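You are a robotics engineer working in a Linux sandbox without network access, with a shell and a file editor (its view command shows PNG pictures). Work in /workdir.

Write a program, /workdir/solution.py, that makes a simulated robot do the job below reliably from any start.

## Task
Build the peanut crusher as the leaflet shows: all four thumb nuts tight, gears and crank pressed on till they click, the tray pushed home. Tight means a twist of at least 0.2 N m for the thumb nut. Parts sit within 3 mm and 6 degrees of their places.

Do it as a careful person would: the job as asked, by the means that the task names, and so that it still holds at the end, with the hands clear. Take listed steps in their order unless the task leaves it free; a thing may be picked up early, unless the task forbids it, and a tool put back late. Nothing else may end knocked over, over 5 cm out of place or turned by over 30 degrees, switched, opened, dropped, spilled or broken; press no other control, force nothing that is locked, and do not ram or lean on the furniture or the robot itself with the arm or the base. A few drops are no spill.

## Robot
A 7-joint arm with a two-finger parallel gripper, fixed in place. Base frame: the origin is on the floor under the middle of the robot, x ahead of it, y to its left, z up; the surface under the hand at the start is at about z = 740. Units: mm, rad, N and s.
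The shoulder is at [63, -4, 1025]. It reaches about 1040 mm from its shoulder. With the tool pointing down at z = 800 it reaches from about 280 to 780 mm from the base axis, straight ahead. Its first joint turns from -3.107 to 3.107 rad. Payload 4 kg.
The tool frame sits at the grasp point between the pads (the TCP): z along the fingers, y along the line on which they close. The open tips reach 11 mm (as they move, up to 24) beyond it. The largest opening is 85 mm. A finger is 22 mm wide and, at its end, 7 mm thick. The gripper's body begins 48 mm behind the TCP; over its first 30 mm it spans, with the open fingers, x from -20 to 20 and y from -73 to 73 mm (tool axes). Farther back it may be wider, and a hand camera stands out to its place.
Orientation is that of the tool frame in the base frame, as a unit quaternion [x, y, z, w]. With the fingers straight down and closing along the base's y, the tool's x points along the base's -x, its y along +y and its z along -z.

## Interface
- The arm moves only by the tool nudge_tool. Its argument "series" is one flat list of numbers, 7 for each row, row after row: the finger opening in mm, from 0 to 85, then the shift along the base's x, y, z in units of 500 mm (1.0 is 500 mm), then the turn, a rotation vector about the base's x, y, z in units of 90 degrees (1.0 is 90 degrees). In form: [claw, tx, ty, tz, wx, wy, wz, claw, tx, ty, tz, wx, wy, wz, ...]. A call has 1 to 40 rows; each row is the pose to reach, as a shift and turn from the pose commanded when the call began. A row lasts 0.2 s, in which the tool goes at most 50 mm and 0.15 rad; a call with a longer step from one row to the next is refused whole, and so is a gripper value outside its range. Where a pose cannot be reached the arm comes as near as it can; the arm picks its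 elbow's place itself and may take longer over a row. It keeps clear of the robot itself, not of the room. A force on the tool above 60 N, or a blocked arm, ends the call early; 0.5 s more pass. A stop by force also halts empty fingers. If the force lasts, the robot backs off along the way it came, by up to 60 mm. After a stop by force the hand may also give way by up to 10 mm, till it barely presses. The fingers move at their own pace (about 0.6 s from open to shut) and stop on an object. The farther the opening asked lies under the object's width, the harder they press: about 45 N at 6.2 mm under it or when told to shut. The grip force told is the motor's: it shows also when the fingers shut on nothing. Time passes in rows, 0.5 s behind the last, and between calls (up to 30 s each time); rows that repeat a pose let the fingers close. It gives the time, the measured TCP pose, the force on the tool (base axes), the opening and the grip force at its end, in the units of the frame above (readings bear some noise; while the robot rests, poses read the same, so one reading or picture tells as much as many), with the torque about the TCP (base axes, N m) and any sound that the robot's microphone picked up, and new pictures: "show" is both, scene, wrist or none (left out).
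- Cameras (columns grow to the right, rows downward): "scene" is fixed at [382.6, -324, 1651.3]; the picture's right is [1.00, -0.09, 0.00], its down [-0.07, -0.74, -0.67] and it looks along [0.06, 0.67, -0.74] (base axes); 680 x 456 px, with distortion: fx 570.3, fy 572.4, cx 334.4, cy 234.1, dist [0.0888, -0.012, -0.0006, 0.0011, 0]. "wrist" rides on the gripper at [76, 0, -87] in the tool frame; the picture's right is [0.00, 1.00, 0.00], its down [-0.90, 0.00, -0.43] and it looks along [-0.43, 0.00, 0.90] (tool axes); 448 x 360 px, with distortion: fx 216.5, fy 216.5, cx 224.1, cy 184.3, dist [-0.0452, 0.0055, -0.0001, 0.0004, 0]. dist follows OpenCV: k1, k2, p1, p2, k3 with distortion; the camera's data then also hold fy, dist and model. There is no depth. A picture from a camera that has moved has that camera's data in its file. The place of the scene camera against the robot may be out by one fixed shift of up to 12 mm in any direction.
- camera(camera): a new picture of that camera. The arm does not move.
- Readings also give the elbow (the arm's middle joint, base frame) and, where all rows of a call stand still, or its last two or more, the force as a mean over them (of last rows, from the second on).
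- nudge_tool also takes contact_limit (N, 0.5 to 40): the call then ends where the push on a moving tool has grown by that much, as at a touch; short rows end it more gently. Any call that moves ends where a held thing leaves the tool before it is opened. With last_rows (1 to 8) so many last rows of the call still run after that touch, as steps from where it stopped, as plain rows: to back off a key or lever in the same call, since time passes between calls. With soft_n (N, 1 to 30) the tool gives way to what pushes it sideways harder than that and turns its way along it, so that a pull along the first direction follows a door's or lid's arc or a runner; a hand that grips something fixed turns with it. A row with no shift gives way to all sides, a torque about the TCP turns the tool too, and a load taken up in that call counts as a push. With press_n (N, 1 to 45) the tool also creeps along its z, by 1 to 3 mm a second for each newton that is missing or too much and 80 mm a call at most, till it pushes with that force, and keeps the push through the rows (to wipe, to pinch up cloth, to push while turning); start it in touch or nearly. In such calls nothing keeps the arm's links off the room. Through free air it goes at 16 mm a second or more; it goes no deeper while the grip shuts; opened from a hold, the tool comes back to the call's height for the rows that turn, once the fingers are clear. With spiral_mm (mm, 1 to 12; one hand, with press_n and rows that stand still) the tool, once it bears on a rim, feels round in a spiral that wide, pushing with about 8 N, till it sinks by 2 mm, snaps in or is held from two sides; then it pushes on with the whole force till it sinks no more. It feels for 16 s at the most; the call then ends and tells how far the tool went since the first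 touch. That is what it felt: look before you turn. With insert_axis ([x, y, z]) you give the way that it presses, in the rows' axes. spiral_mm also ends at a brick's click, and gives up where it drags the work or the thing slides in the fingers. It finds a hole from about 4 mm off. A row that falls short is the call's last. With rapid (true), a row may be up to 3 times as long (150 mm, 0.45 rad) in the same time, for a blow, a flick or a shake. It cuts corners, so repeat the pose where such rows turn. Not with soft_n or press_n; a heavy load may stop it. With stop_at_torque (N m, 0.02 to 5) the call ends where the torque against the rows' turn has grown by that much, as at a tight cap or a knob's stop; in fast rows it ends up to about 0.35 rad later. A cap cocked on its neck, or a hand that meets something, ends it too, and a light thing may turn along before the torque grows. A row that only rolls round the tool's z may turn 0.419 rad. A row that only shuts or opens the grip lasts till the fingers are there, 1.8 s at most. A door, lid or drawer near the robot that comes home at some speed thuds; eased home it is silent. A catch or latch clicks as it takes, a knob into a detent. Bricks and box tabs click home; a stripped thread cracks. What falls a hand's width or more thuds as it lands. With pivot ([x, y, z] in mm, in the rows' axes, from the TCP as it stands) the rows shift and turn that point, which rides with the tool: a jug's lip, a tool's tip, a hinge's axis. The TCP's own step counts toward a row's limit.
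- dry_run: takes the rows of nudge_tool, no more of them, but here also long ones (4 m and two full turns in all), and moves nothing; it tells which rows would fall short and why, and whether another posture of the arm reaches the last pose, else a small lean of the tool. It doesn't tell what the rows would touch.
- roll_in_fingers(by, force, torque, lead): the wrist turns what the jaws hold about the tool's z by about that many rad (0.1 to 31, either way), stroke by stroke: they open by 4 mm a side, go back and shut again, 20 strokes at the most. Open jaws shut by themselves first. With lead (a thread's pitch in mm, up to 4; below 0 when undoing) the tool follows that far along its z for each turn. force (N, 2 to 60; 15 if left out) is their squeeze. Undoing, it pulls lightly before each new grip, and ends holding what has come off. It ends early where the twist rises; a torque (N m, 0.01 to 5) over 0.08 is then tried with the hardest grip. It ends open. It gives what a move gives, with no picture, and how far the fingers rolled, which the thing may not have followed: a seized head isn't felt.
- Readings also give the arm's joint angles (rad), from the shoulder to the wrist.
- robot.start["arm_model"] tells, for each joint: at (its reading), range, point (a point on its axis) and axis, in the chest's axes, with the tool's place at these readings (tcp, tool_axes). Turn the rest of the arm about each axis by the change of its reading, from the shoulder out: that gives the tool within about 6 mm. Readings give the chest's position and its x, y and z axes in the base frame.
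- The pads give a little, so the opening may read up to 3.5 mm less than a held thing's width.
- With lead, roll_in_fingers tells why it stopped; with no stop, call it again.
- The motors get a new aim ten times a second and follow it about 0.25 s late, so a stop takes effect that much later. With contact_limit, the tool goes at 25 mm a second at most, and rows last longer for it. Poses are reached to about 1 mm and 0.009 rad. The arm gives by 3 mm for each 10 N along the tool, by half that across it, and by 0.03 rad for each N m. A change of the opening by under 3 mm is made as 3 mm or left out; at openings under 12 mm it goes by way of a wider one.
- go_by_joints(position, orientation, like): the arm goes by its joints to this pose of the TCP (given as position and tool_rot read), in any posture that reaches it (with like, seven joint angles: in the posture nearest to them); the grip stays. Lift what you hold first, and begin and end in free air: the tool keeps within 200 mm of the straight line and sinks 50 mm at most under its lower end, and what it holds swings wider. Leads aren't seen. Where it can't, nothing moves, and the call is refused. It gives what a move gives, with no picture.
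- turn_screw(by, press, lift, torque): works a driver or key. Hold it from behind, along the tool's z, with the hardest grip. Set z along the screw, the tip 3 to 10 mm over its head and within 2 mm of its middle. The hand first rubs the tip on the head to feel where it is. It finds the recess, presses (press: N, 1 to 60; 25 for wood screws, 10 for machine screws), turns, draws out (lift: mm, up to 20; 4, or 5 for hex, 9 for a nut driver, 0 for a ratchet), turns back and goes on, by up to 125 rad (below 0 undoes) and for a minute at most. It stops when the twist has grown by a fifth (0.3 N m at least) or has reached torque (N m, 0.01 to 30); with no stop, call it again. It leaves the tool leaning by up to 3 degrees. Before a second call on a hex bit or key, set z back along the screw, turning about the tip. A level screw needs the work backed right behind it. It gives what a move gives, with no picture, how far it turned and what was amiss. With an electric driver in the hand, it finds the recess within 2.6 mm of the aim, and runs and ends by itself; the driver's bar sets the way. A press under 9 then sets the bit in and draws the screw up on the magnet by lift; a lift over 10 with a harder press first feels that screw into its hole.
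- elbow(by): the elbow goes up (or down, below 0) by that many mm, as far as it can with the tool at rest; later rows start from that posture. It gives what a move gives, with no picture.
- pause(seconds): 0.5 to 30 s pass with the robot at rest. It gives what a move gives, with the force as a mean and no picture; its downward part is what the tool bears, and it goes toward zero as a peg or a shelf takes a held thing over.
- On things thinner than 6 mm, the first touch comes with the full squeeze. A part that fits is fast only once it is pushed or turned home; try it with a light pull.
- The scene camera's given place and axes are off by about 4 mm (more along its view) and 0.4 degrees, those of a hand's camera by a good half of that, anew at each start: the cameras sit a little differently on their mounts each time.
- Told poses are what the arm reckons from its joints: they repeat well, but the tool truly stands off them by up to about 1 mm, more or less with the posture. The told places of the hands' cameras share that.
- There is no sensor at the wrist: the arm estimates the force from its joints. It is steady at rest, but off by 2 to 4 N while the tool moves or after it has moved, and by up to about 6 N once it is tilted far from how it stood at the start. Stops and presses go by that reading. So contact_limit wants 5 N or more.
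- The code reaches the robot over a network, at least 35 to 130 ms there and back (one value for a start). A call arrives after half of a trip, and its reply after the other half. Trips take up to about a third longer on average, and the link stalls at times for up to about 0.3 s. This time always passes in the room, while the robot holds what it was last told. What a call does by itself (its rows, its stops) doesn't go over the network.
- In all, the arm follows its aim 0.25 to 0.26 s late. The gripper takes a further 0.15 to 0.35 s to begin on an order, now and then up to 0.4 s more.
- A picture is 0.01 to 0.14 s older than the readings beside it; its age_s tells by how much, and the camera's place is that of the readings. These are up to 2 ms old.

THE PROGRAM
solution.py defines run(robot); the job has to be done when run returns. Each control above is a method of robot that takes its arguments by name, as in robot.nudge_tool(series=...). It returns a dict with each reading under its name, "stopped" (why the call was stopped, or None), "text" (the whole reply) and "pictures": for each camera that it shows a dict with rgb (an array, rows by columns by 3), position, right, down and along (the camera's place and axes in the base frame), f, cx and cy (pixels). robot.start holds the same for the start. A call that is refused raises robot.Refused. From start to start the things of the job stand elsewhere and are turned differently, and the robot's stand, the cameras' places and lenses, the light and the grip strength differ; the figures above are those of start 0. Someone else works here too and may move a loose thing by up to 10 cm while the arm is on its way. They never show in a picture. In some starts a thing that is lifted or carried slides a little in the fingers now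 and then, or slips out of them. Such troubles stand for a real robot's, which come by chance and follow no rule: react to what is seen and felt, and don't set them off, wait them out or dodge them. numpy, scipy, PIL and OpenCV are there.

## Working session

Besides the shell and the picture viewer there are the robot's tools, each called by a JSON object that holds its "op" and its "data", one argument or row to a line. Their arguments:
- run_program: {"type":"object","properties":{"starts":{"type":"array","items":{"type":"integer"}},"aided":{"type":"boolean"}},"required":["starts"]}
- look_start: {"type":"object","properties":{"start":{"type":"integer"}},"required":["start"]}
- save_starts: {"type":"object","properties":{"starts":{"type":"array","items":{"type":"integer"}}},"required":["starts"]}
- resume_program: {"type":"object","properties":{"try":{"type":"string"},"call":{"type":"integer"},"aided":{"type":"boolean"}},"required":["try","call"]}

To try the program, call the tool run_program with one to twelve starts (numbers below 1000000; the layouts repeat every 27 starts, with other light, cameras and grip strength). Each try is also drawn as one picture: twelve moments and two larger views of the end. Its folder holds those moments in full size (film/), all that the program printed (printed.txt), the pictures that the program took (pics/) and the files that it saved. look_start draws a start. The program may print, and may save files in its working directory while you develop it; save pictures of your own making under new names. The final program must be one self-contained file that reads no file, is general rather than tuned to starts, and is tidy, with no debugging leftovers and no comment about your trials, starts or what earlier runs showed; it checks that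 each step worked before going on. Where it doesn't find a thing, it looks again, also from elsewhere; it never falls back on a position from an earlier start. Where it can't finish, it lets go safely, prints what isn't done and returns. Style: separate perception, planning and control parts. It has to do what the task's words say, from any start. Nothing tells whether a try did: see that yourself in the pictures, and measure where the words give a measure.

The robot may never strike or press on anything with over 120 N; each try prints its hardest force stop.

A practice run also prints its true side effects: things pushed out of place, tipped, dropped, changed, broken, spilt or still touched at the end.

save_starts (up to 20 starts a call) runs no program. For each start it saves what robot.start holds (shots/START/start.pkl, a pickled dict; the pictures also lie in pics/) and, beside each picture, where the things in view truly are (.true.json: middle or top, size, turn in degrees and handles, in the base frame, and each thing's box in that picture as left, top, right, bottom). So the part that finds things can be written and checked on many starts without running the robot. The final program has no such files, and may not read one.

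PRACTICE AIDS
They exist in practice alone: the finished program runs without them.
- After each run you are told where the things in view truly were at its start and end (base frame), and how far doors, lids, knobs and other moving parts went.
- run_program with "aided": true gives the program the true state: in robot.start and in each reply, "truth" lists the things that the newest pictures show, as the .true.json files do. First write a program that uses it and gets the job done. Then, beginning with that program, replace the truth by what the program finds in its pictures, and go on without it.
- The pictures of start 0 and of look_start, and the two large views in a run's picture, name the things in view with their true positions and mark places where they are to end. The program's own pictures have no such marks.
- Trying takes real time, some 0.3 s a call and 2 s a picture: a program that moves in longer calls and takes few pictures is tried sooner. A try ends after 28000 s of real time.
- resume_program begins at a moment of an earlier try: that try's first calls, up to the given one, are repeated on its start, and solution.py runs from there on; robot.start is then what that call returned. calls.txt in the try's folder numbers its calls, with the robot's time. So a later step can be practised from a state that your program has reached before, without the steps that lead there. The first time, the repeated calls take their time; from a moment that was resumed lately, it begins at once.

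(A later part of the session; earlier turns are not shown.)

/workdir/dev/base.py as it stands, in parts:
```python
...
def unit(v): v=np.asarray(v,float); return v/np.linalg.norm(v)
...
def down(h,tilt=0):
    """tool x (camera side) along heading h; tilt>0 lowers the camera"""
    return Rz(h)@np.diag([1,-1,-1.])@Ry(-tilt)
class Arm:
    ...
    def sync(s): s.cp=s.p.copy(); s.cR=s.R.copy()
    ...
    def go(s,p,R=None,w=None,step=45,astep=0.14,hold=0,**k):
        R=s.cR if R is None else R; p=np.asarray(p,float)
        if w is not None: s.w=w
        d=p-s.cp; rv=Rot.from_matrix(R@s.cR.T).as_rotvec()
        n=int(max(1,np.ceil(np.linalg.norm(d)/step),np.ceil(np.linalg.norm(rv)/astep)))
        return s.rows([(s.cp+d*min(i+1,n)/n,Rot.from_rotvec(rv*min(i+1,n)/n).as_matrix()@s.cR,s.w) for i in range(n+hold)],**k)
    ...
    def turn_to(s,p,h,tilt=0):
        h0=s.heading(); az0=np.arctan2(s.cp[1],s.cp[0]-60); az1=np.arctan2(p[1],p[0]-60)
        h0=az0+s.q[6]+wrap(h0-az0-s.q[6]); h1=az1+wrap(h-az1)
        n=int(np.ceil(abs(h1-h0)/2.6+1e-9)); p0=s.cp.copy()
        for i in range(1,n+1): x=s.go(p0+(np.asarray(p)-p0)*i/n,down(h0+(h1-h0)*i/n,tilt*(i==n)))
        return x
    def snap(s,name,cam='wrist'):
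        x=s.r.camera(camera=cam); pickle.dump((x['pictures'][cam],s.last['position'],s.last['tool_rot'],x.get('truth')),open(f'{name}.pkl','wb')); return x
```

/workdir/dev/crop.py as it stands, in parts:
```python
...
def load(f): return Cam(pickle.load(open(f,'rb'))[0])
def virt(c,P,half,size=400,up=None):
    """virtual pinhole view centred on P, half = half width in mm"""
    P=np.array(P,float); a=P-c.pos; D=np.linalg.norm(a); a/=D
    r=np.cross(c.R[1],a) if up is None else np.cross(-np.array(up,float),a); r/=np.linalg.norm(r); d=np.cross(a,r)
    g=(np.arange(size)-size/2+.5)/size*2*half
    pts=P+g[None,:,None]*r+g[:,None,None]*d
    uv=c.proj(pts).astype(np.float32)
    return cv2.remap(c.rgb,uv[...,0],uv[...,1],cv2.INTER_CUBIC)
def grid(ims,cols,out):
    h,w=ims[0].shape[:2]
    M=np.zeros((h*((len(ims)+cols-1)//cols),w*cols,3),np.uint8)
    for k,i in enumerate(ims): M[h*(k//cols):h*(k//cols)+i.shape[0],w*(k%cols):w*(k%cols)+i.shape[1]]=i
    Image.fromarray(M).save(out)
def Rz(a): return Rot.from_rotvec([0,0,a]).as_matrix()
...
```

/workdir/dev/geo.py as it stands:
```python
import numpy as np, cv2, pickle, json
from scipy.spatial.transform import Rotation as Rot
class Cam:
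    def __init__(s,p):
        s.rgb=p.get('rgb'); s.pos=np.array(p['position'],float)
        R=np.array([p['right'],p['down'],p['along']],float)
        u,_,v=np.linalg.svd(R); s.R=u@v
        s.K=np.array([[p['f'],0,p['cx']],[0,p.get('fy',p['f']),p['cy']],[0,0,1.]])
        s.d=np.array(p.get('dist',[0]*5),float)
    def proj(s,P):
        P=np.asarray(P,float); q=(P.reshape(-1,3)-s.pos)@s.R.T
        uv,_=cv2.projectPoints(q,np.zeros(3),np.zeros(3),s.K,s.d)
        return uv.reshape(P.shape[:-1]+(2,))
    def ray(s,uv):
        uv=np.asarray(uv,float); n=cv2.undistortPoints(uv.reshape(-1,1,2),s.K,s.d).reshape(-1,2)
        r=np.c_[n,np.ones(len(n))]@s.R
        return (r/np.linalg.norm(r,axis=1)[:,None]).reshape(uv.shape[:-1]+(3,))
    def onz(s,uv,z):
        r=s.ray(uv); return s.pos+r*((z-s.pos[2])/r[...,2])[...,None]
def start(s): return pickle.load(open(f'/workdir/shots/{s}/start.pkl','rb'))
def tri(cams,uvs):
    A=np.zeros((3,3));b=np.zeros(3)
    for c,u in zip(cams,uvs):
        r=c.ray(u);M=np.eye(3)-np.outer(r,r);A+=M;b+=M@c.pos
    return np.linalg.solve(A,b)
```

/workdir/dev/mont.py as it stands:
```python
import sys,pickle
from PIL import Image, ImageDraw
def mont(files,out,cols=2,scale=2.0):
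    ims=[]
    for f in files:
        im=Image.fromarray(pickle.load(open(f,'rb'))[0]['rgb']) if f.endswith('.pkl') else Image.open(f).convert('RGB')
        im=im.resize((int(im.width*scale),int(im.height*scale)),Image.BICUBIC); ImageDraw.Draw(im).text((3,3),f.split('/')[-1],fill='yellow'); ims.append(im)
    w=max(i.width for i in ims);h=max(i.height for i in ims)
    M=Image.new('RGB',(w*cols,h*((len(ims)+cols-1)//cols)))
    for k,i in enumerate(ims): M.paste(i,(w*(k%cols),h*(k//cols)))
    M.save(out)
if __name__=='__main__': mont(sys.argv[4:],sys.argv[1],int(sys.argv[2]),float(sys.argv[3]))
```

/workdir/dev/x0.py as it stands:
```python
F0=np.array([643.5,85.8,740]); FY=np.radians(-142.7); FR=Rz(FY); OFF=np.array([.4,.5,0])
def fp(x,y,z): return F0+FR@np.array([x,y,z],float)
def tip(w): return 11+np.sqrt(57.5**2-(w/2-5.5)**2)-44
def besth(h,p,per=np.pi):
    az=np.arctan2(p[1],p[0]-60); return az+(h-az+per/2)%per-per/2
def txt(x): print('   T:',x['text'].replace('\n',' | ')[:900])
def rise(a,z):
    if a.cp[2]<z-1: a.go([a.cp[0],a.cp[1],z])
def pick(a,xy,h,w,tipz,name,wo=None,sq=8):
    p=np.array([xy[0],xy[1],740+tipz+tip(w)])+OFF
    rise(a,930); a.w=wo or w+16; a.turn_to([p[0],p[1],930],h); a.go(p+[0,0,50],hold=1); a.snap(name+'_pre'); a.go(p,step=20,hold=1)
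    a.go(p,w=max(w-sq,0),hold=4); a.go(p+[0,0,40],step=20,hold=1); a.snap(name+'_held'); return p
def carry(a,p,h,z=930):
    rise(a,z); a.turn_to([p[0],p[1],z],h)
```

{"op": "resume_program", "data": {
  "try": "009_start114",
  "call": 61,
  "aided": true
}}

```text
start 114: the program ran to its end; ended at 385 s after 99 calls; force stops 0; side effects: none; picture: runs/010_start114/film.png
truly, at the start (base frame, mm): crusher frame middle [643.0, 85.0, 805.0], turned -143.0 degrees; bearing block middle [306.0, 148.0, 752.0], turned 97.0 degrees; bearing block middle [387.0, 401.0, 752.0], turned 0.0 degrees; bearing block middle [442.0, 118.0, 752.0], turned -80.0 degrees; bearing block middle [209.0, 310.0, 752.0], turned -105.0 degrees; long silver roller middle [364.0, 207.0, 765.0], turned -113.0 degrees; short black roller middle [384.0, 276.0, 765.0], turned -113.0 degrees; clamp bar middle [512.0, 291.0, 751.0], turned -140.0 degrees; clamp bar middle [409.0, 554.0, 751.0], turned -112.0 degrees; hopper middle [900.0, 81.0, 780.0], turned -127.0 degrees; catch tray middle [773.0, 186.0, 760.0], turned -129.0 degrees; thumb nut middle [476.0, 411.0, 747.0], turned -62.0 degrees; thumb nut middle [294.0, 443.0, 747.0], turned -123.0 degrees; thumb nut middle [306.0, 387.0, 747.0], turned -63.0 degrees; thumb nut middle [330.0, 477.0, 747.0], turned 1.0 degrees; small white gear middle [506.0, 189.0, 746.0], turned -166.0 degrees
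truly, at the end (base frame, mm): crusher frame middle [643.0, 84.0, 805.0], turned -143.0 degrees; bearing block middle [673.0, 130.0, 840.0], turned 37.0 degrees; bearing block middle [695.0, 100.0, 840.0], turned -143.0 degrees; bearing block middle [592.0, 69.0, 840.0], turned -143.0 degrees; bearing block middle [614.0, 40.0, 840.0], turned -143.0 degrees; long silver roller middle [620.0, 90.0, 841.0], turned 127.0 degrees; short black roller middle [649.0, 66.0, 841.0], turned -53.0 degrees; clamp bar middle [683.0, 115.0, 863.0], turned -143.0 degrees; clamp bar middle [603.0, 54.0, 863.0], turned -143.0 degrees; hopper middle [900.0, 81.0, 780.0], turned -127.0 degrees; catch tray middle [773.0, 186.0, 760.0], turned -129.0 degrees; thumb nut middle [632.0, 16.0, 871.0], turned -142.0 degrees; thumb nut middle [294.0, 443.0, 747.0], turned -123.0 degrees; thumb nut middle [306.0, 387.0, 747.0], turned -63.0 degrees; thumb nut middle [330.0, 477.0, 747.0], turned 1.0 degrees; small white gear middle [506.0, 189.0, 746.0], turned -166.0 degrees
```

```bash
cd /workdir/runs/010_start114 && grep -v '^go' log.txt | cut -c1-1000; grep -B1 'depth left' log.txt | grep '^go' | cut -c1-250; cd /workdir/dev; R=../runs/010_start114; python3 mont.py /tmp/a.png 4 1.0 $R/sil_held.pkl $R/sil_hover.pkl $R/blk_hover.pkl $R/blk_done.pkl $R/bar0_held.pkl $R/bar0_hover.pkl $R/bar1_hover.pkl $R/bar1_done.pkl $R/nut0_held.pkl $R/nut0_hover.pkl $R/nut0_touch.pkl $R/nut0_r2.pkl
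```

```text
depth left -1.2821961869479992
== sil
depth left -0.8338865809575964
== blk
   TEXT time: 140.4 | position: [658.6, 64.5, 908.8] | tool_rot: [0.894, 0.302, -0.104, -0.315] | force: [-1.1, -0.2, -0.1] | moment: [-0.4, -0.53, -0.08] | gripper_width: 34.7 | grasp_force: 46.3 | joint angles: [-0.173, 1.346, -0.648, 0.187, 0.063, 2.053, 0.55] | elbow: [461.9, -77.0, 1123.0] | out of reach, approached as far as the arm can: row 6 (row 6: joint 6 at its end (1 is at the shoulder); short by 8.0 mm and 0.14 rad) | joints allow a turn about the tool's z of: [3.665, -2.443] | chest position: [0.3, 0.0, 1024.7] | chest axes: [[1.0, -0.0001, -0.0001], [0.0001, 1.0, 0.0], [0.0001, 0.0, 1.0]]
   TEXT time: 142.7 | position: [661.9, 62.2, 863.3] | tool_rot: [0.895, 0.297, -0.106, -0.316] | force: [-1.8, 2.0, 1.0] | moment: [-0.45, -0.39, -0.04] | gripper_width: 34.7 | grasp_force: 45.8 | joint angles: [-0.188, 1.389, -0.632, 0.241, 0.065, 1.972, 0.579] | elbow: [465.1, -83.9, 1104.1] | joints allow a turn about the tool's z of: [3.665, -2.443] | chest position: [0.2, 0.0, 1024.7] | chest axes: [[1.0, 0.0, 0.0], [0.0, 1.0, 0.0], [0.0, 0.0, 1.0]] | stopped in row 3: the force on the tool changed by as much as was asked; the commanded pose now lies on the row's line, as far along as the tool got
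depth left 13.562201623118312
   TEXT time: 145.2 | position: [666.0, 56.1, 867.0] | tool_rot: [0.893, 0.301, -0.105, -0.316] | force: [-0.6, 0.1, 2.6] | moment: [-0.4, -0.39, 0.05] | gripper_width: 41.7 | grasp_force: 0.1 | joint angles: [-0.155, 1.438, -0.623, 0.084, 0.07, 2.068, 0.599] | elbow: [470.9, -71.0, 1084.1] | out of reach, approached as far as the arm can: row 1 (row 1: joint 6 at its end (1 is at the shoulder); short by 3.0 mm and 0.0 rad) | joints allow a turn about the tool's z of: [3.665, -2.443] | chest position: [0.2, 0.0, 1024.7] | chest axes: [[1.0, 0.0, 0.0], [0.0, 1.0, 0.0], [0.0, 0.0, 1.0]]
== bar 0
depth left 0.2543735346198446
== bar 1
   TEXT time: 181.7 | position: [603.7, 54.5, 882.1] | tool_rot: [0.896, -0.444, 0.003, 0.002] | force: [-0.9, 1.3, 2.8] | moment: [-0.36, -0.13, 0.04] | gripper_width: 16.0 | grasp_force: 45.8 | joint angles: [0.042, 0.707, -0.103, 1.381, 0.084, 1.056, -1.08] | elbow: [333.0, 6.1, 1345.1] | joints allow a turn about the tool's z of: [2.793, -4.712] | chest position: [0.2, 0.0, 1024.7] | chest axes: [[1.0, 0.0, 0.0], [0.0, 1.0, 0.0], [0.0, 0.0, 1.0]] | stopped in row 6: the force on the tool changed by as much as was asked; the commanded pose now lies on the row's line, as far along as the tool got
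depth left 0.15437353461982184
== nut
   TEXT time: 201.5 | position: [632.4, 16.8, 898.2] | tool_rot: [0.896, -0.445, -0.001, 0.0] | force: [-1.8, 0.5, 1.7] | moment: [-0.15, -0.26, 0.05] | gripper_width: 23.8 | grasp_force: 33.5 | joint angles: [-0.024, 0.749, -0.099, 1.237, 0.073, 1.159, -1.0] | elbow: [346.0, -12.2, 1333.1] | joints allow a turn about the tool's z of: [2.618, -4.538] | chest position: [0.2, 0.0, 1024.7] | chest axes: [[1.0, 0.0, 0.0], [0.0, 1.0, 0.0], [0.0, 0.0, 1.0]] | stopped in row 5: the force on the tool changed by as much as was asked; the commanded pose now lies on the row's line, as far along as the tool got
depth left -0.9314274283427721
   T: time: 263.2 | position: [632.9, 16.7, 895.5] | tool_rot: [0.026, 1.0, 0.003, 0.005] | force: [0.6, 2.5, 0.6] | mean force: [0.83, 2.51, 0.63] | moment: [-0.39, 0.22, -0.09] | gripper_width: 35.5 | grasp_force: 0.1 | joint angles: [0.379, 0.812, 0.705, 1.278, -0.532, 1.227, -2.85] | elbow: [349.0, 107.0, 1311.0] | chest position: [0.2, 0.0, 1024.7] | chest axes: [[1.0, 0.0, 0.0], [0.0, 1.0, 0.0], [0.0, 0.0, 1.0]] | fingers rolled: 14.835 | strokes: 6
time: 263.2
position: [632.9, 16.7, 895.5]
tool_rot: [0.026, 1.0, 0.003, 0.005]
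force: [0.6, 2.5, 0.6]
mean force: [0.83, 2.51, 0.63]
moment: [-0.39, 0.22, -0.09]
gripper_width: 35.5
grasp_force: 0.1
joint angles: [0.379, 0.812, 0.705, 1.278, -0.532, 1.227, -2.85]
elbow: [349.0, 107.0, 1311.0]
chest position: [0.2, 0.0, 1024.7]
chest axes: [[1.0, 0.0, 0.0], [0.0, 1.0, 0.0], [0.0, 0.0, 1.0]]
fingers rolled: 14.835
strokes: 6
depth -3.6314274283428176
   T: time: 335.3 | position: [632.2, 16.8, 892.2] | tool_rot: [0.026, 1.0, 0.003, 0.003] | force: [0.1, 1.1, 2.5] | mean force: [0.5, 1.03, 1.93] | moment: [-0.17, -0.04, 0.0] | gripper_width: 35.5 | grasp_force: 0.1 | joint angles: [0.396, 0.827, 0.744, 1.279, -0.564, 1.237, -2.831] | elbow: [350.8, 113.9, 1306.1] | chest position: [0.2, 0.0, 1024.7] | chest axes: [[1.0, 0.0, 0.0], [0.0, 1.0, 0.0], [0.0, 0.0, 1.0]] | fingers rolled: 15.708 | strokes: 6
time: 335.3
position: [632.2, 16.8, 892.2]
tool_rot: [0.026, 1.0, 0.003, 0.003]
force: [0.1, 1.1, 2.5]
mean force: [0.5, 1.03, 1.93]
moment: [-0.17, -0.04, 0.0]
gripper_width: 35.5
grasp_force: 0.1
joint angles: [0.396, 0.827, 0.744, 1.279, -0.564, 1.237, -2.831]
elbow: [350.8, 113.9, 1306.1]
chest position: [0.2, 0.0, 1024.7]
chest axes: [[1.0, 0.0, 0.0], [0.0, 1.0, 0.0], [0.0, 0.0, 1.0]]
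fingers rolled: 15.708
strokes: 6
depth -6.931427428342772
   T: time: 384.8 | position: [632.0, 16.6, 890.8] | tool_rot: [0.998, -0.057, 0.006, -0.004] | force: [-2.1, 2.5, 0.7] | mean force: [-2.05, 2.51, 0.67] | moment: [-0.4, -0.26, -0.02] | gripper_width: 36.3 | grasp_force: 0.1 | joint angles: [0.023, 0.74, 0.002, 1.274, -0.009, 1.112, -0.133] | elbow: [343.9, 1.0, 1335.1] | chest position: [0.2, 0.0, 1024.7] | chest axes: [[1.0, 0.0, 0.0], [0.0, 1.0, 0.0], [0.0, 0.0, 1.0]] | fingers rolled: 6.964 | strokes: 5 | stopped: the twist at the wrist rose to the torque asked for
time: 384.8
position: [632.0, 16.6, 890.8]
tool_rot: [0.998, -0.057, 0.006, -0.004]
force: [-2.1, 2.5, 0.7]
mean force: [-2.05, 2.51, 0.67]
moment: [-0.4, -0.26, -0.02]
gripper_width: 36.3
grasp_force: 0.1
joint angles: [0.023, 0.74, 0.002, 1.274, -0.009, 1.112, -0.133]
elbow: [343.9, 1.0, 1335.1]
chest position: [0.2, 0.0, 1024.7]
chest axes: [[1.0, 0.0, 0.0], [0.0, 1.0, 0.0], [0.0, 0.0, 1.0]]
fingers rolled: 6.964
strokes: 5
stopped: the twist at the wrist rose to the torque asked for
depth -8.331427428342863
go [614.7  40.3 853.3] err [0.2 0.8 1.7] rot [-0.002  0.001  0.004] None F [-1.2, 0.9, 4.5] w 20.7 35.9 t 96.2 q [ 0.075  0.759  0.009  1.367 -0.005  1.018 -0.984]
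go [632.2 100.7 852.2] err [0.8 0.  3.2] rot [-0.001 -0.003  0.   ] None F [-0.9, -0.3, 4.2] w 34.7 45.9 t 120.4 q [-0.002  0.843 -0.347  1.25   0.293  1.096  0.279]
go [683.7 116.4 878.9] err [ 0.4 -1.   3.3] rot [ 0.    -0.004 -0.003] None F [-2.2, 0.5, 5.3] w 16.0 46.3 t 161.5 q [ 0.131  0.918 -0.126  0.948  0.105  1.278 -1.161]
```

View /tmp/a.png

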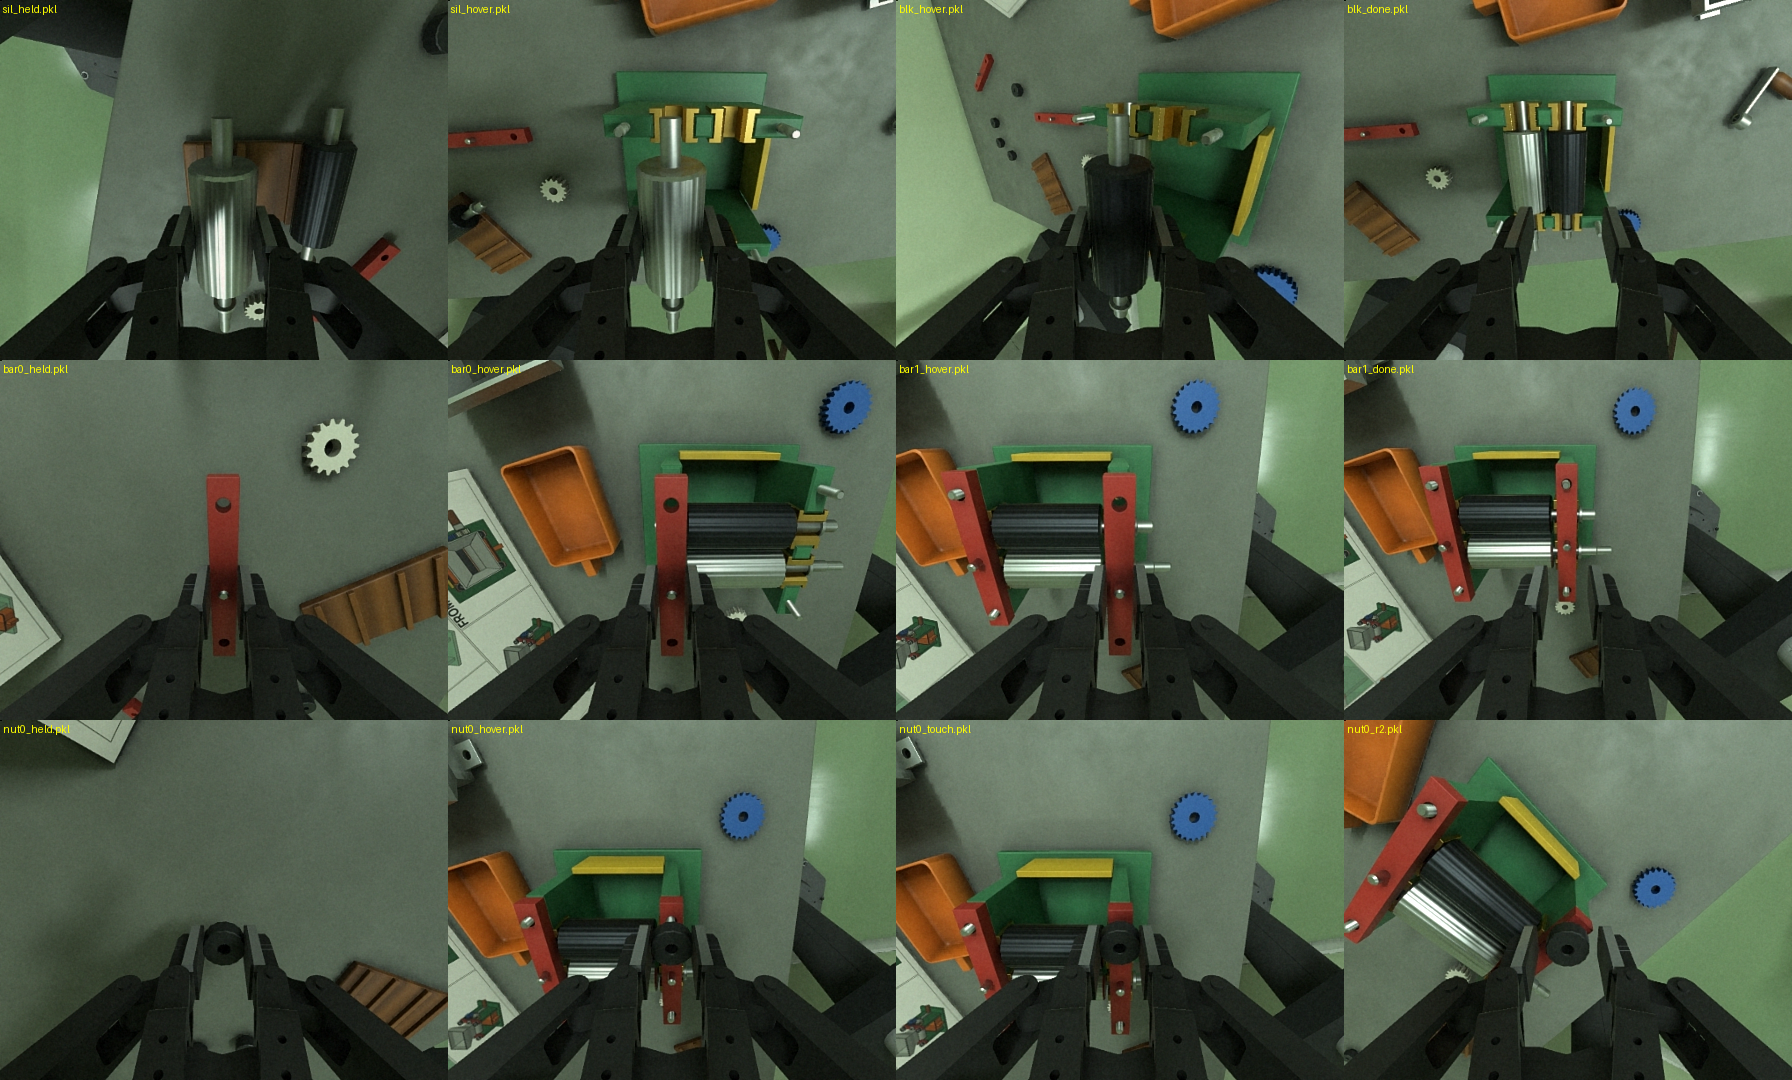

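```bash
cd /workdir/dev && tail -2 ../runs/010_start114/calls.txt
cat > e8.py <<'E'
def toolR(z,y): z=unit(z); y=unit(y); return np.array([np.cross(y,z),y,z]).T
def run(robot):
    import contextlib
    global F0
    F0=np.array([643.3,85.1,740])
    with open('log.txt','w') as f, contextlib.redirect_stdout(f):
        a=Arm(robot); rise(a,950)
        X,Y,Z=FR.T
        for name,xy,w,sy,ang in(('white',(506,189),30,-1,30),('blue',(609,-79),46,1,60)):
            print('==',name)
            pick(a,xy,besth(0,xy),w,2,name,sq=14); print('width',a.last['gripper_width']); w=a.last['gripper_width']
            rise(a,930)
            # camera side (tool x) leans from straight up by ang toward the back
            tx=np.cos(np.radians(ang))*Z+np.sin(np.radians(ang))*Y; R=toolR(-X,np.cross(-X,tx))
            t=fp(65+2+tip(w),sy*18.7,101); h=t+X*45
            a.turn_to([h[0],h[1],930],np.radians(20)); x=a.go(h+[0,0,70],R); a.go(h,R,hold=1); a.snap(name+'_hover'); a.snap(name+'_sc','scene')
            x=a.go(t-X*6,step=4,contact_limit=6); txt(x); print('left',(a.p-t)@FR); a.snap(name+'_touch')
            x=a.go(a.cp,hold=3,press_n=10,spiral_mm=3); txt(x); a.sync(); print('left',(a.p-t)@FR); a.snap(name+'_p10')
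            for F in(14,18,24):
                x=a.go(a.cp,hold=12,press_n=F); txt(x); a.sync(); print('left',(a.p-t)@FR)
                if 'click' in x['text']: break
            a.snap(name+'_on')
            a.go(a.p,w=w+8,hold=3); a.go(a.cp+X*50,step=15,hold=1); a.snap(name+'_done'); a.go(a.cp+[0,0,70]); a.go([h[0],h[1],950],down(np.radians(20)))
E
cat base.py x0.py e8.py > ../solution.py
```

```text
159 384.8 s roll_in_fingers
160 384.8 s camera
```

{"op": "resume_program", "data": {
  "try": "010_start114",
  "call": 160,
  "aided": true
}}

```text
start 114: the program ran to its end; ended at 499 s after 53 calls; force stops 0; side effects: none; picture: runs/011_start114/film.png
truly, at the start (base frame, mm): crusher frame middle [643.0, 85.0, 805.0], turned -143.0 degrees; bearing block middle [306.0, 148.0, 752.0], turned 97.0 degrees; bearing block middle [387.0, 401.0, 752.0], turned 0.0 degrees; bearing block middle [442.0, 118.0, 752.0], turned -80.0 degrees; bearing block middle [209.0, 310.0, 752.0], turned -105.0 degrees; long silver roller middle [364.0, 207.0, 765.0], turned -113.0 degrees; short black roller middle [384.0, 276.0, 765.0], turned -113.0 degrees; clamp bar middle [512.0, 291.0, 751.0], turned -140.0 degrees; clamp bar middle [409.0, 554.0, 751.0], turned -112.0 degrees; hopper middle [900.0, 81.0, 780.0], turned -127.0 degrees; catch tray middle [773.0, 186.0, 760.0], turned -129.0 degrees; thumb nut middle [476.0, 411.0, 747.0], turned -62.0 degrees; thumb nut middle [294.0, 443.0, 747.0], turned -123.0 degrees; thumb nut middle [306.0, 387.0, 747.0], turned -63.0 degrees; thumb nut middle [330.0, 477.0, 747.0], turned 1.0 degrees; small white gear middle [506.0, 189.0, 746.0], turned -166.0 degrees
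truly, at the end (base frame, mm): crusher frame middle [666.0, 95.0, 805.0], turned -140.0 degrees; bearing block middle [615.0, 78.0, 840.0], turned -141.0 degrees; bearing block middle [639.0, 49.0, 840.0], turned -140.0 degrees; long silver roller middle [642.0, 100.0, 841.0], turned 129.0 degrees; short black roller middle [673.0, 77.0, 841.0], turned -50.0 degrees; clamp bar middle [703.0, 127.0, 863.0], turned -140.0 degrees; clamp bar middle [628.0, 63.0, 863.0], turned -139.0 degrees; hopper middle [900.0, 81.0, 780.0], turned -127.0 degrees; catch tray middle [773.0, 186.0, 760.0], turned -129.0 degrees; thumb nut middle [658.0, 27.0, 871.0], turned 177.0 degrees; thumb nut middle [294.0, 443.0, 747.0], turned -123.0 degrees; thumb nut middle [306.0, 387.0, 747.0], turned -63.0 degrees; small white gear middle [599.0, 65.0, 841.0], turned 129.0 degrees; large blue gear middle [187.0, 41.0, 52.0], turned -27.0 degrees; crank middle [847.0, -97.0, 750.0], turned 12.0 degrees; roller rest middle [363.0, 245.0, 746.0], turned -22.0 degrees
```

```bash
cd /workdir/runs/011_start114 && grep -v '^   TEXT' log.txt | sed -E 's/\| (joint angles|elbow|chest position|chest axes|joints allow|tool_rot|gripper_width)[^|]*//g' | cut -c1-520 | sed -n '9,75p'; cd /workdir/dev; R=../runs/011_start114; python3 mont.py /tmp/a.png 4 1.0 $R/white_hover.pkl $R/white_touch.pkl $R/white_on.pkl $R/white_done.pkl $R/blue_hover.pkl $R/blue_touch.pkl $R/blue_p10.pkl $R/blue_done.pkl
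```

```text
go [506.4 189.5 930. ] err [ 0.  -0.1 -0.9] rot [-0.004 -0.    -0.002] None F [-2.2, 1.4, 1.3] w 28.1 45.3 t 397.2 q [ 0.382  0.522 -0.028  1.55   0.019  1.072 -0.419]
go [523.9  17.6 930. ] err [-0.3 -0.3 -0.9] rot [-0.004 -0.001 -0.005] None F [0.1, 2.3, 2.7] w 28.1 46.0 t 398.9 q [-0.019  0.48  -0.082  1.627  0.049  1.035  0.265]
go [523.9  17.6 911. ] err [ 0.2 -0.3 -0.5] rot [ 0.001  0.002 -0.007] None F [0.4, -0.6, 0.1] w 28.1 46.4 t 401.9 q [-1.545  1.95  -1.33   2.334 -0.082 -0.195  1.573]
go [523.9  17.6 841. ] err [ 0.  -0.2  0.3] rot [0.003 0.002 0.   ] None F [1.3, -0.5, -0.7] w 28.1 45.6 t 403.8 q [-1.613  2.079 -1.185  2.224  0.031 -0.061  1.641]
go [564.5  48.6 841. ] err [-4.4 -4.1  0.5] rot [ 0.002  0.003 -0.002] stopped in row 13: the force on the tool changed by as much as was asked; the commanded pose now lies on the row's line, as far along as the tool got F [0.4, 3.0, -0.3] w 28.1 45.8 t 407.2 q [-1.464  2.124 -1.257  2.182  0.045 -0.155  1.627]
   T: time: 407.2 | position: [560.1, 44.5, 841.5] | force: [0.4, 3.0, -0.3] | moment: [-0.07, 0.11, -0.49] | grasp_force: 45.8 | stopped in row 13: the force on the tool changed by as much as was asked; the commanded pose now lies on the row's line, as far along as the tool got
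left [-0.07425029  0.57798842  0.5       ]
go [560.1  44.5 841.5] err [ 1.3 -1.9  3. ] rot [-0.015 -0.012  0.009] None F [-9.6, -0.6, -2.8] w 28.1 45.8 t 424.4 q [-1.456  2.101 -1.258  2.176  0.096 -0.145  1.574]
   T: time: 424.4 | position: [561.4, 42.6, 844.5] | force: [-9.6, -0.6, -2.8] | mean force: [-6.26, -2.82, -0.73] | moment: [-0.27, 0.21, -0.05] | grasp_force: 45.8 | the tool went since the first touch: [1.1, -1.7, 3.0] 
left [0.04301215 2.87717295 3.5       ]
go [561.4  42.6 844.5] err [ 0.2  0.1 -0.2] rot [ 0.014  0.016 -0.002] None F [-13.6, -5.0, -3.1] w 28.1 46.0 t 427.6 q [-1.454  2.1   -1.258  2.18   0.087 -0.154  1.562]
   T: time: 427.6 | position: [561.6, 42.7, 844.3] | force: [-13.6, -5.0, -3.1] | mean force: [-13.56, -4.88, -2.88] | moment: [-0.31, 0.38, 0.06] | grasp_force: 46.0 
left [-0.17668139  2.91882329  3.3       ]
go [561.6  42.7 844.3] err [ 0.1  0.1 -0.1] rot [ 0.003  0.001 -0.   ] None F [-18.3, -7.1, -3.5] w 28.1 45.6 t 430.7 q [-1.454  2.1   -1.258  2.178  0.089 -0.152  1.559]
   T: time: 430.7 | position: [561.7, 42.8, 844.2] | force: [-18.3, -7.1, -3.5] | mean force: [-17.37, -6.69, -3.4] | moment: [-0.31, 0.37, 0.09] | grasp_force: 45.6 
left [-0.31682758  2.89987478  3.2       ]
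go [561.7  42.8 844.2] err [12.6  6.4  0.3] rot [-0.004  0.002 -0.005] None F [-14.6, -7.7, -3.0] w 28.1 45.7 t 433.9 q [-1.408  2.105 -1.283  2.161  0.091 -0.18   1.553]
   T: time: 433.9 | position: [574.3, 49.2, 844.5] | force: [-14.6, -7.7, -3.0] | mean force: [-16.67, -7.48, -2.51] | moment: [-0.32, 0.37, -0.05] | grasp_force: 45.7 
left [-14.2181192    5.44429834   3.5       ]
go [574.3  49.2 844.5] err [-0.6  0.  -1.2] rot [-0.001 -0.002 -0.002] None F [0.1, 3.9, 0.5] w 36.7 0.1 t 436.6 q [-1.41   2.108 -1.279  2.161  0.096 -0.178  1.553]
go [534.5  18.9 844.5] err [5.3 4.  1.1] rot [ 0.002 -0.01  -0.001] None F [0.1, 1.0, -1.7] w 36.7 0.1 t 438.1 q [-1.553  2.079 -1.218  2.203  0.106 -0.089  1.548]
go [534.5  18.9 914.5] err [5.9 3.3 0.3] rot [ 0.002 -0.01  -0.001] None F [-0.1, -0.4, 0.5] w 36.7 0.1 t 439.9 q [-1.489  1.929 -1.347  2.302  0.026 -0.202  1.438]
go [523.9  17.6 950. ] err [5.2 3.2 0.2] rot [ 0.009 -0.006  0.007] None F [-0.8, 0.7, 0.7] w 36.7 0.1 t 443.6 q [-0.138  0.48  -0.262  1.571  0.124  1.103  0.206]
== blue
go [609.4 -78.5 930. ] err [4.5 4.4 1.4] rot [-0.    -0.01   0.004] None F [-0.9, 0.9, 1.7] w 62.0 0.0 t 445.5 q [-0.208  0.682 -0.134  1.258  0.091  1.199  0.075]
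go [609.4 -78.5 813.8] err [5.8 4.3 0.9] rot [-0.    -0.01   0.004] None F [-0.3, 0.1, 2.7] w 62.0 0.0 t 447.6 q [-0.199  0.822 -0.115  1.396  0.105  0.922  0.061]
go [609.4 -78.5 763.8] err [5.3 3.7 0.4] rot [-0.    -0.008  0.004] None F [-2.1, 1.0, 1.6] w 62.0 0.1 t 449.0 q [-0.195  0.899 -0.105  1.426  0.112  0.815  0.058]
go [609.4 -78.5 763.8] err [5.3 3.7 1.6] rot [-0.002 -0.008  0.004] None F [-0.2, -0.6, 2.3] w 41.7 39.6 t 450.9 q [-0.195  0.897 -0.105  1.426  0.112  0.817  0.058]
go [609.4 -78.5 803.8] err [5.3 4.1 0.8] rot [-0.    -0.008  0.004] None F [-0.8, 0.5, 1.7] w 41.7 39.6 t 452.1 q [-0.197  0.836 -0.112  1.405  0.105  0.901  0.063]
width 41.7
go [609.4 -78.5 930. ] err [5.7 2.9 0.2] rot [ 0.004 -0.004  0.004] None F [-0.7, -0.3, 1.9] w 41.7 39.4 t 454.0 q [-0.204  0.688 -0.122  1.25   0.079  1.206  0.086]
go [547.7 -11.2 930. ] err [4.7 3.8 1.4] rot [ 0.003 -0.006  0.003] None F [0.1, 2.9, 2.0] w 41.7 39.4 t 455.9 q [-0.162  0.545 -0.223  1.52   0.126  1.084  0.264]
go [547.7 -11.2 911. ] err [5.  4.  1.8] rot [-0.    -0.009 -0.006] None F [0.9, 0.0, -0.4] w 41.7 39.3 t 459.1 q [-1.531  1.957 -1.4    2.22  -0.62  -0.11   1.56 ]
go [547.7 -11.2 841. ] err [4.9 4.4 0.6] rot [-0.    -0.004 -0.003] None F [-1.1, 1.6, 0.1] w 41.7 39.3 t 460.2 q [-1.569  2.04  -1.234  2.121 -0.52   0.021  1.616]
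go [588.3  19.7 841. ] err [-5.1 -4.4  1.1] rot [-0.001 -0.005 -0.004] stopped in row 12: the force on the tool changed by as much as was asked; the commanded pose now lies on the row's line, as far along as the tool got F [-1.5, -1.1, 0.7] w 41.7 39.3 t 463.2 q [-1.463  2.103 -1.314  2.087 -0.499 -0.065  1.609]
   T: time: 463.2 | position: [583.2, 15.3, 842.1] | force: [-1.5, -1.1, 0.7] | moment: [-0.2, 0.34, -0.02] | grasp_force: 39.3 | stopped in row 12: the force on the tool changed by as much as was asked; the commanded pose now lies on the row's line, as far along as the tool got
left [0.69270354 0.40414611 1.1       ]
go [583.2  15.3 842.1] err [ 2.8 -2.8  0. ] rot [-0.008 -0.009 -0.004] None F [-6.7, -3.8, -0.4] w 41.7 39.4 t 480.4 q [-1.459  2.096 -1.312  2.077 -0.429 -0.052  1.548]
   T: time: 480.4 | position: [586.0, 12.5, 842.1] | force: [-6.7, -3.8, -0.4] | mean force: [-5.39, -4.51, -0.72] | moment: [-0.24, 0.34, 0.14] | grasp_force: 39.4 | the tool went since the first touch: [2.8, -2.9, -0.3] 
left [0.16214531 4.32823937 1.1       ]
go [586.   12.5 842.1] err [ 0.2 -0.1  0.1] rot [0.011 0.011 0.005] None F [-14.3, -6.2, -0.2] w 41.7 39.1 t 483.6 q [-1.456  2.091 -1.312  2.073 -0.438 -0.049  1.536]
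   T: time: 483.6 | position: [586.2, 12.4, 842.2] | force: [-14.3, -6.2, -0.2] | mean force: [-12.78, -5.6, -0.12] | moment: [-0.17, 0.25, 0.08] | grasp_force: 39.1 
left [0.06364945 4.5289844  1.2       ]
go [586.2  12.4 842.2] err [ 3.2  1.2 -0.1] rot [-0.    -0.001 -0.001] None F [-13.5, -8.5, -2.6] w 41.3 39.5 t 486.8 q [-1.447  2.096 -1.319  2.07  -0.435 -0.056  1.534]
   T: time: 486.8 | position: [589.4, 13.6, 842.1] | force: [-13.5, -8.5, -2.6] | mean force: [-14.96, -7.63, -1.93] | moment: [-0.02, 0.03, 0.14] | grasp_force: 39.5 
left [-3.20905176  5.51357911  1.1       ]
go [589.4  13.6 842.1] err [14.1  5.1  0.4] rot [-0.004 -0.003 -0.011] None F [-13.4, -12.7, 1.4] w 41.3 39.2 t 489.9 q [-1.405  2.117 -1.354  2.051 -0.422 -0.087  1.531]
   T: time: 489.9 | position: [603.5, 18.7, 842.5] | force: [-13.4, -12.7, 1.4] | mean force: [-13.4, -11.89, -0.62] | moment: [-0.19, 0.35, -0.12] | grasp_force: 39.2 
left [-17.51576869  10.0011008    1.5       ]
go [603.5  18.7 842.5] err [-0.1 -0.1  0. ] rot [ 0.001  0.002 -0.   ] None F [1.0, -0.2, 0.1] w 50.3 0.4 t 492.1 q [-1.407  2.115 -1.354  2.051 -0.419 -0.086  1.529]
go [563.7 -11.6 842.5] err [ 4.1  9.4 -1. ] rot [0.001 0.002 0.008] None F [2.5, 0.8, 1.7] w 50.3 0.0 t 493.6 q [-1.525  2.058 -1.265  2.096 -0.417 -0.003  1.515]
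go [567.8  -2.2 911.5] err [ 0.  -0.8 -0.9] rot [-0.001 -0.001  0.001] None F [2.4, 0.6, 0.8] w 50.3 0.0 t 495.3 q [-1.484  1.951 -1.407  2.189 -0.476 -0.115  1.41 ]
go [547.7 -11.2 950. ] err [-0.5  0.2 -0.8] rot [ 0.003  0.005 -0.001] None F [-1.2, 1.5, 1.6] w 50.3 0.1 t 499.2 q [-0.206  0.527 -0.281  1.496  0.148  1.143  0.246]
```

View /tmp/a.png

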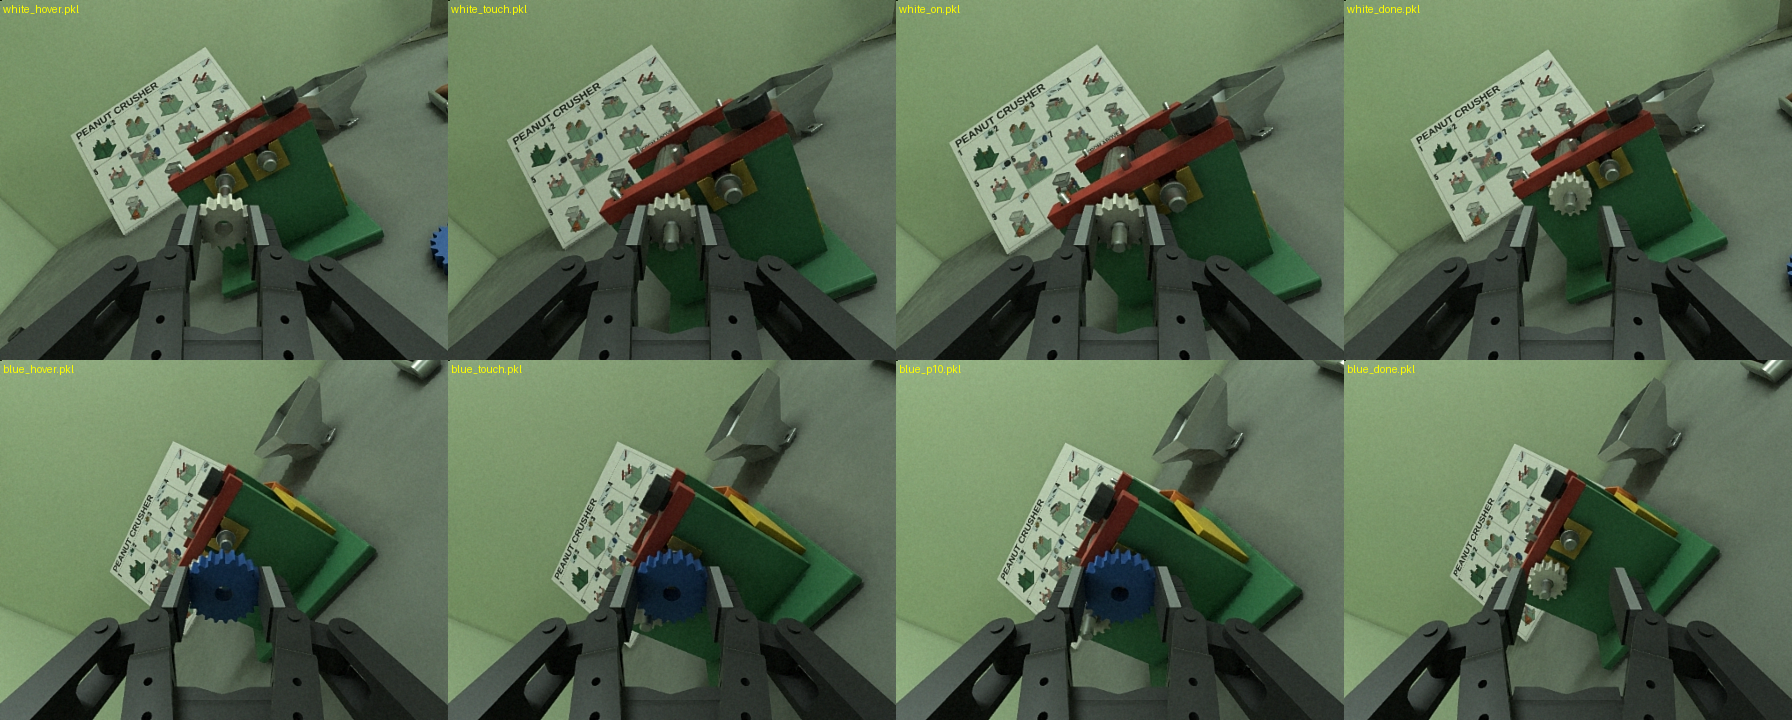

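```bash
cd /workdir/runs/011_start114 && grep -n -i -o '.\{80\}\(click\|sound\|thud\|heard\).\{120\}' log.txt | head; grep -n '^   T:' log.txt | head -3 | cut -c1-1100; grep -o 'elbow: [^|]*' log.txt | head -20 | tr '\n' ' '; cd /workdir/dev; python3 mont.py /tmp/a.png 2 1.2 ../runs/011_start114/white_sc.pkl ../runs/011_start114/blue_sc.pkl; python3 -c "
import pickle
s=pickle.load(open('/workdir/shots/0/start.pkl','rb')); print(s.keys()); print(s['arm_model'])"
```

```text
15:   T: time: 407.2 | position: [560.1, 44.5, 841.5] | tool_rot: [0.706, 0.043, 0.588, -0.392] | force: [0.4, 3.0, -0.3] | moment: [-0.07, 0.11, -0.49] | gripper_width: 28.1 | grasp_force: 45.8 | joint angles: [-1.464, 2.124, -1.257, 2.182, 0.045, -0.155, 1.627] | elbow: [89.1, -360.0, 809.0] | joints allow a turn about the tool's z of: [5.236, -2.967] | chest position: [0.2, 0.0, 1024.7] | chest axes: [[1.0, 0.0, 0.0], [0.0, 1.0, 0.0], [0.0, 0.0, 1.0]] | stopped in row 13: the force on the tool changed by as much as was asked; the commanded pose now lies on the row's line, as far along as the tool got
18:   T: time: 424.4 | position: [561.4, 42.6, 844.5] | tool_rot: [0.705, 0.053, 0.59, -0.389] | force: [-9.6, -0.6, -2.8] | mean force: [-6.26, -2.82, -0.73] | moment: [-0.27, 0.21, -0.05] | gripper_width: 28.1 | grasp_force: 45.8 | joint angles: [-1.456, 2.101, -1.258, 2.176, 0.096, -0.145, 1.574] | elbow: [92.0, -365.0, 816.9] | joints allow a turn about the tool's z of: [5.411, -2.967] | the tool went since the first touch: [1.1, -1.7, 3.0] | chest position: [-0.0, 0.0, 1024.7] | chest axes: [[1.0, 0.0, 0.0002], [0.0, 1.0, 0.0], [-0.0002, 0.0, 1.0]]
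21:   T: time: 427.6 | position: [561.6, 42.7, 844.3] | tool_rot: [0.707, 0.045, 0.585, -0.394] | force: [-13.6, -5.0, -3.1] | mean force: [-13.56, -4.88, -2.88] | moment: [-0.31, 0.38, 0.06] | gripper_width: 28.1 | grasp_force: 46.0 | joint angles: [-1.454, 2.1, -1.258, 2.18, 0.087, -0.154, 1.562] | elbow: [92.9, -365.0, 818.1] | joints allow a turn about the tool's z of: [5.411, -2.967] | chest position: [-0.1, -0.1, 1024.7] | chest axes: [[1.0, 0.0, 0.0003], [0.0, 1.0, 0.0001], [-0.0003, -0.0001, 1.0]]
elbow: [89.1, -360.0, 809.0]  elbow: [89.1, -360.0, 809.0]  elbow: [92.0, -365.0, 816.9]  elbow: [92.9, -365.0, 818.1]  elbow: [92.9, -365.0, 818.1]  elbow: [109.0, -362.0, 816.0]  elbow: [109.0, -362.0, 816.0]  elbow: [89.2, -365.1, 816.9]  elbow: [89.2, -365.1, 816.9]  elbow: [91.2, -366.2, 819.2]  elbow: [92.0, -367.1, 821.0]  elbow: [95.1, -365.9, 819.1]  elbow: [110.0, -359.0, 811.1]  elbow: [110.0, -359.0, 811.1]  elbow: [67.1, -374.9, 833.0]  dict_keys(['stopped', 'text', 'time', 'position', 'tool_rot', 'force', 'moment', 'gripper_width', 'grasp_force', 'joint angles', 'elbow', 'chest position', 'chest axes', 'pictures', 'arm_model'])
{'at': [0.63722, 0.23353, -0.04503, 1.36432, 0.0103, 1.54427, 2.46231], 'range': [[-3.05433, 3.05433], [-2.19911, 2.19911], [-3.05433, 3.05433], [0.03491, 2.53073], [-3.05433, 3.05433], [-2.04204, 2.04204], [-3.05433, 3.05433]], 'point': [[60.0, 0.0, -128.4], [63.2, -4.3, 0.0], [106.1, 19.5, 204.7], [141.2, 53.4, 409.4], [299.0, 189.6, 403.9], [381.2, 256.5, 401.0], [381.0, 256.6, 233.6]], 'axis': [[0.0, 0.0, 1.0], [-0.595, 0.8037, 0.0], [-0.186, -0.1377, -0.9729], [-0.6296, 0.7768, 0.0104], [-0.7764, -0.6296, 0.0268], [-0.6299, 0.7767, 0.0002], [0.0003, 0.0, 1.0]], 'slides': [False, False, False, False, False, False, False], 'tcp':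 [381.0, 256.6, 91.5], 'tool_axes': [[-1.0, -0.0021, 0.0003], [-0.0021, 1.0, 0.0], [-0.0003, 0.0, -1.0]]}
```

View /tmp/a.png

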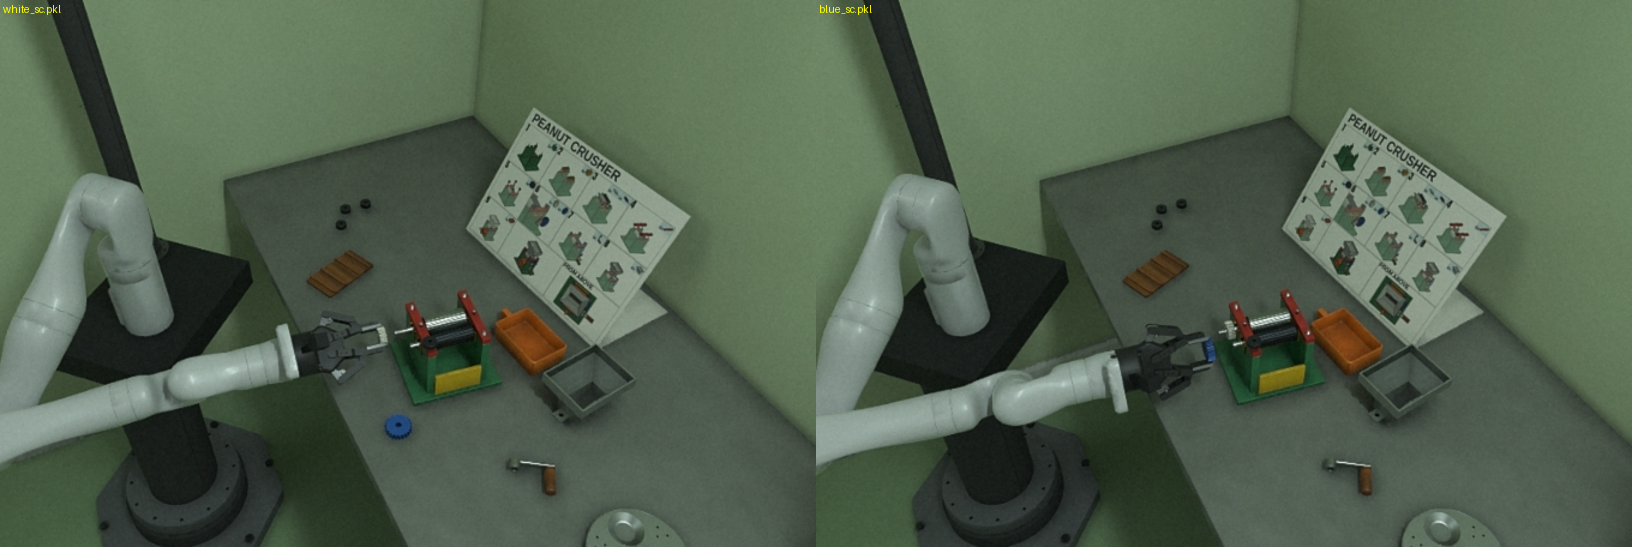

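```bash
cd /workdir/runs && grep -n 'held thing' 009_start114/log.txt | grep TEXT | cut -c400-1200; cat 011_start114/printed.txt | head; cat 011_start114/calls.txt | sed -n '160,190p'; ls 011_start114 011_start114/film | head -50; cd /workdir/dev; python3 - <<'E'
from crop import *
ims=[]
for n in('white_touch','white_on','white_done','blue_hover','blue_done'):
    c=load(f'../runs/011_start114/{n}.pkl'); P=np.array([643.3,85.1,740])+Rz(np.radians(-142.7))@np.array([70 if n in('white_touch','white_on') else 56,-10,101])
    ims.append(virt(c,P,35,500))
c=load('../runs/010_start114/bar1_done.pkl'); ims.append(virt(c,np.array([643.3,85.1,740])+Rz(np.radians(-142.7))@np.array([70,0,101]),35,500))
grid(ims,3,'/tmp/a.png')
E
```

```text
 axes: [[1.0, 0.0001, 0.0001], [-0.0001, 1.0, 0.0001], [-0.0001, -0.0001, 1.0]] | heard: thud | stopped in row 11: the held thing left the tool; the commanded pose is now the measured one
160 385.9 s camera
161 387.4 s nudge_tool
162 389.4 s nudge_tool
163 390.7 s nudge_tool
164 390.8 s camera
165 392.1 s nudge_tool
166 394.1 s nudge_tool
167 395.2 s nudge_tool
168 395.3 s camera
169 397.2 s nudge_tool
170 398.9 s nudge_tool
171 401.9 s nudge_tool
172 403.8 s nudge_tool
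173 403.9 s camera
174 403.9 s camera
175 407.2 s nudge_tool
176 407.2 s camera
177 424.4 s nudge_tool
178 424.4 s camera
179 427.6 s nudge_tool
180 430.7 s nudge_tool
181 433.9 s nudge_tool
182 433.9 s camera
183 436.6 s nudge_tool
184 438.1 s nudge_tool
185 438.2 s camera
186 439.9 s nudge_tool
187 443.6 s nudge_tool
188 445.5 s nudge_tool
189 447.6 s nudge_tool
190 447.6 s camera
011_start114:
blue_done.pkl
blue_held.pkl
blue_hover.pkl
blue_on.pkl
blue_p10.pkl
blue_pre.pkl
blue_sc.pkl
blue_touch.pkl
calls.txt
film
film.png
log.txt
pics
printed.txt
solution.py
white_done.pkl
white_held.pkl
white_hover.pkl
white_on.pkl
white_p10.pkl
white_pre.pkl
white_sc.pkl
white_touch.pkl

011_start114/film:
00_79s.png
01_90s.png
02_103s.png
03_123s.png
04_139s.png
05_156s.png
06_178s.png
07_200s.png
08_335s.png
09_428s.png
10_460s.png
11_499s.png
```

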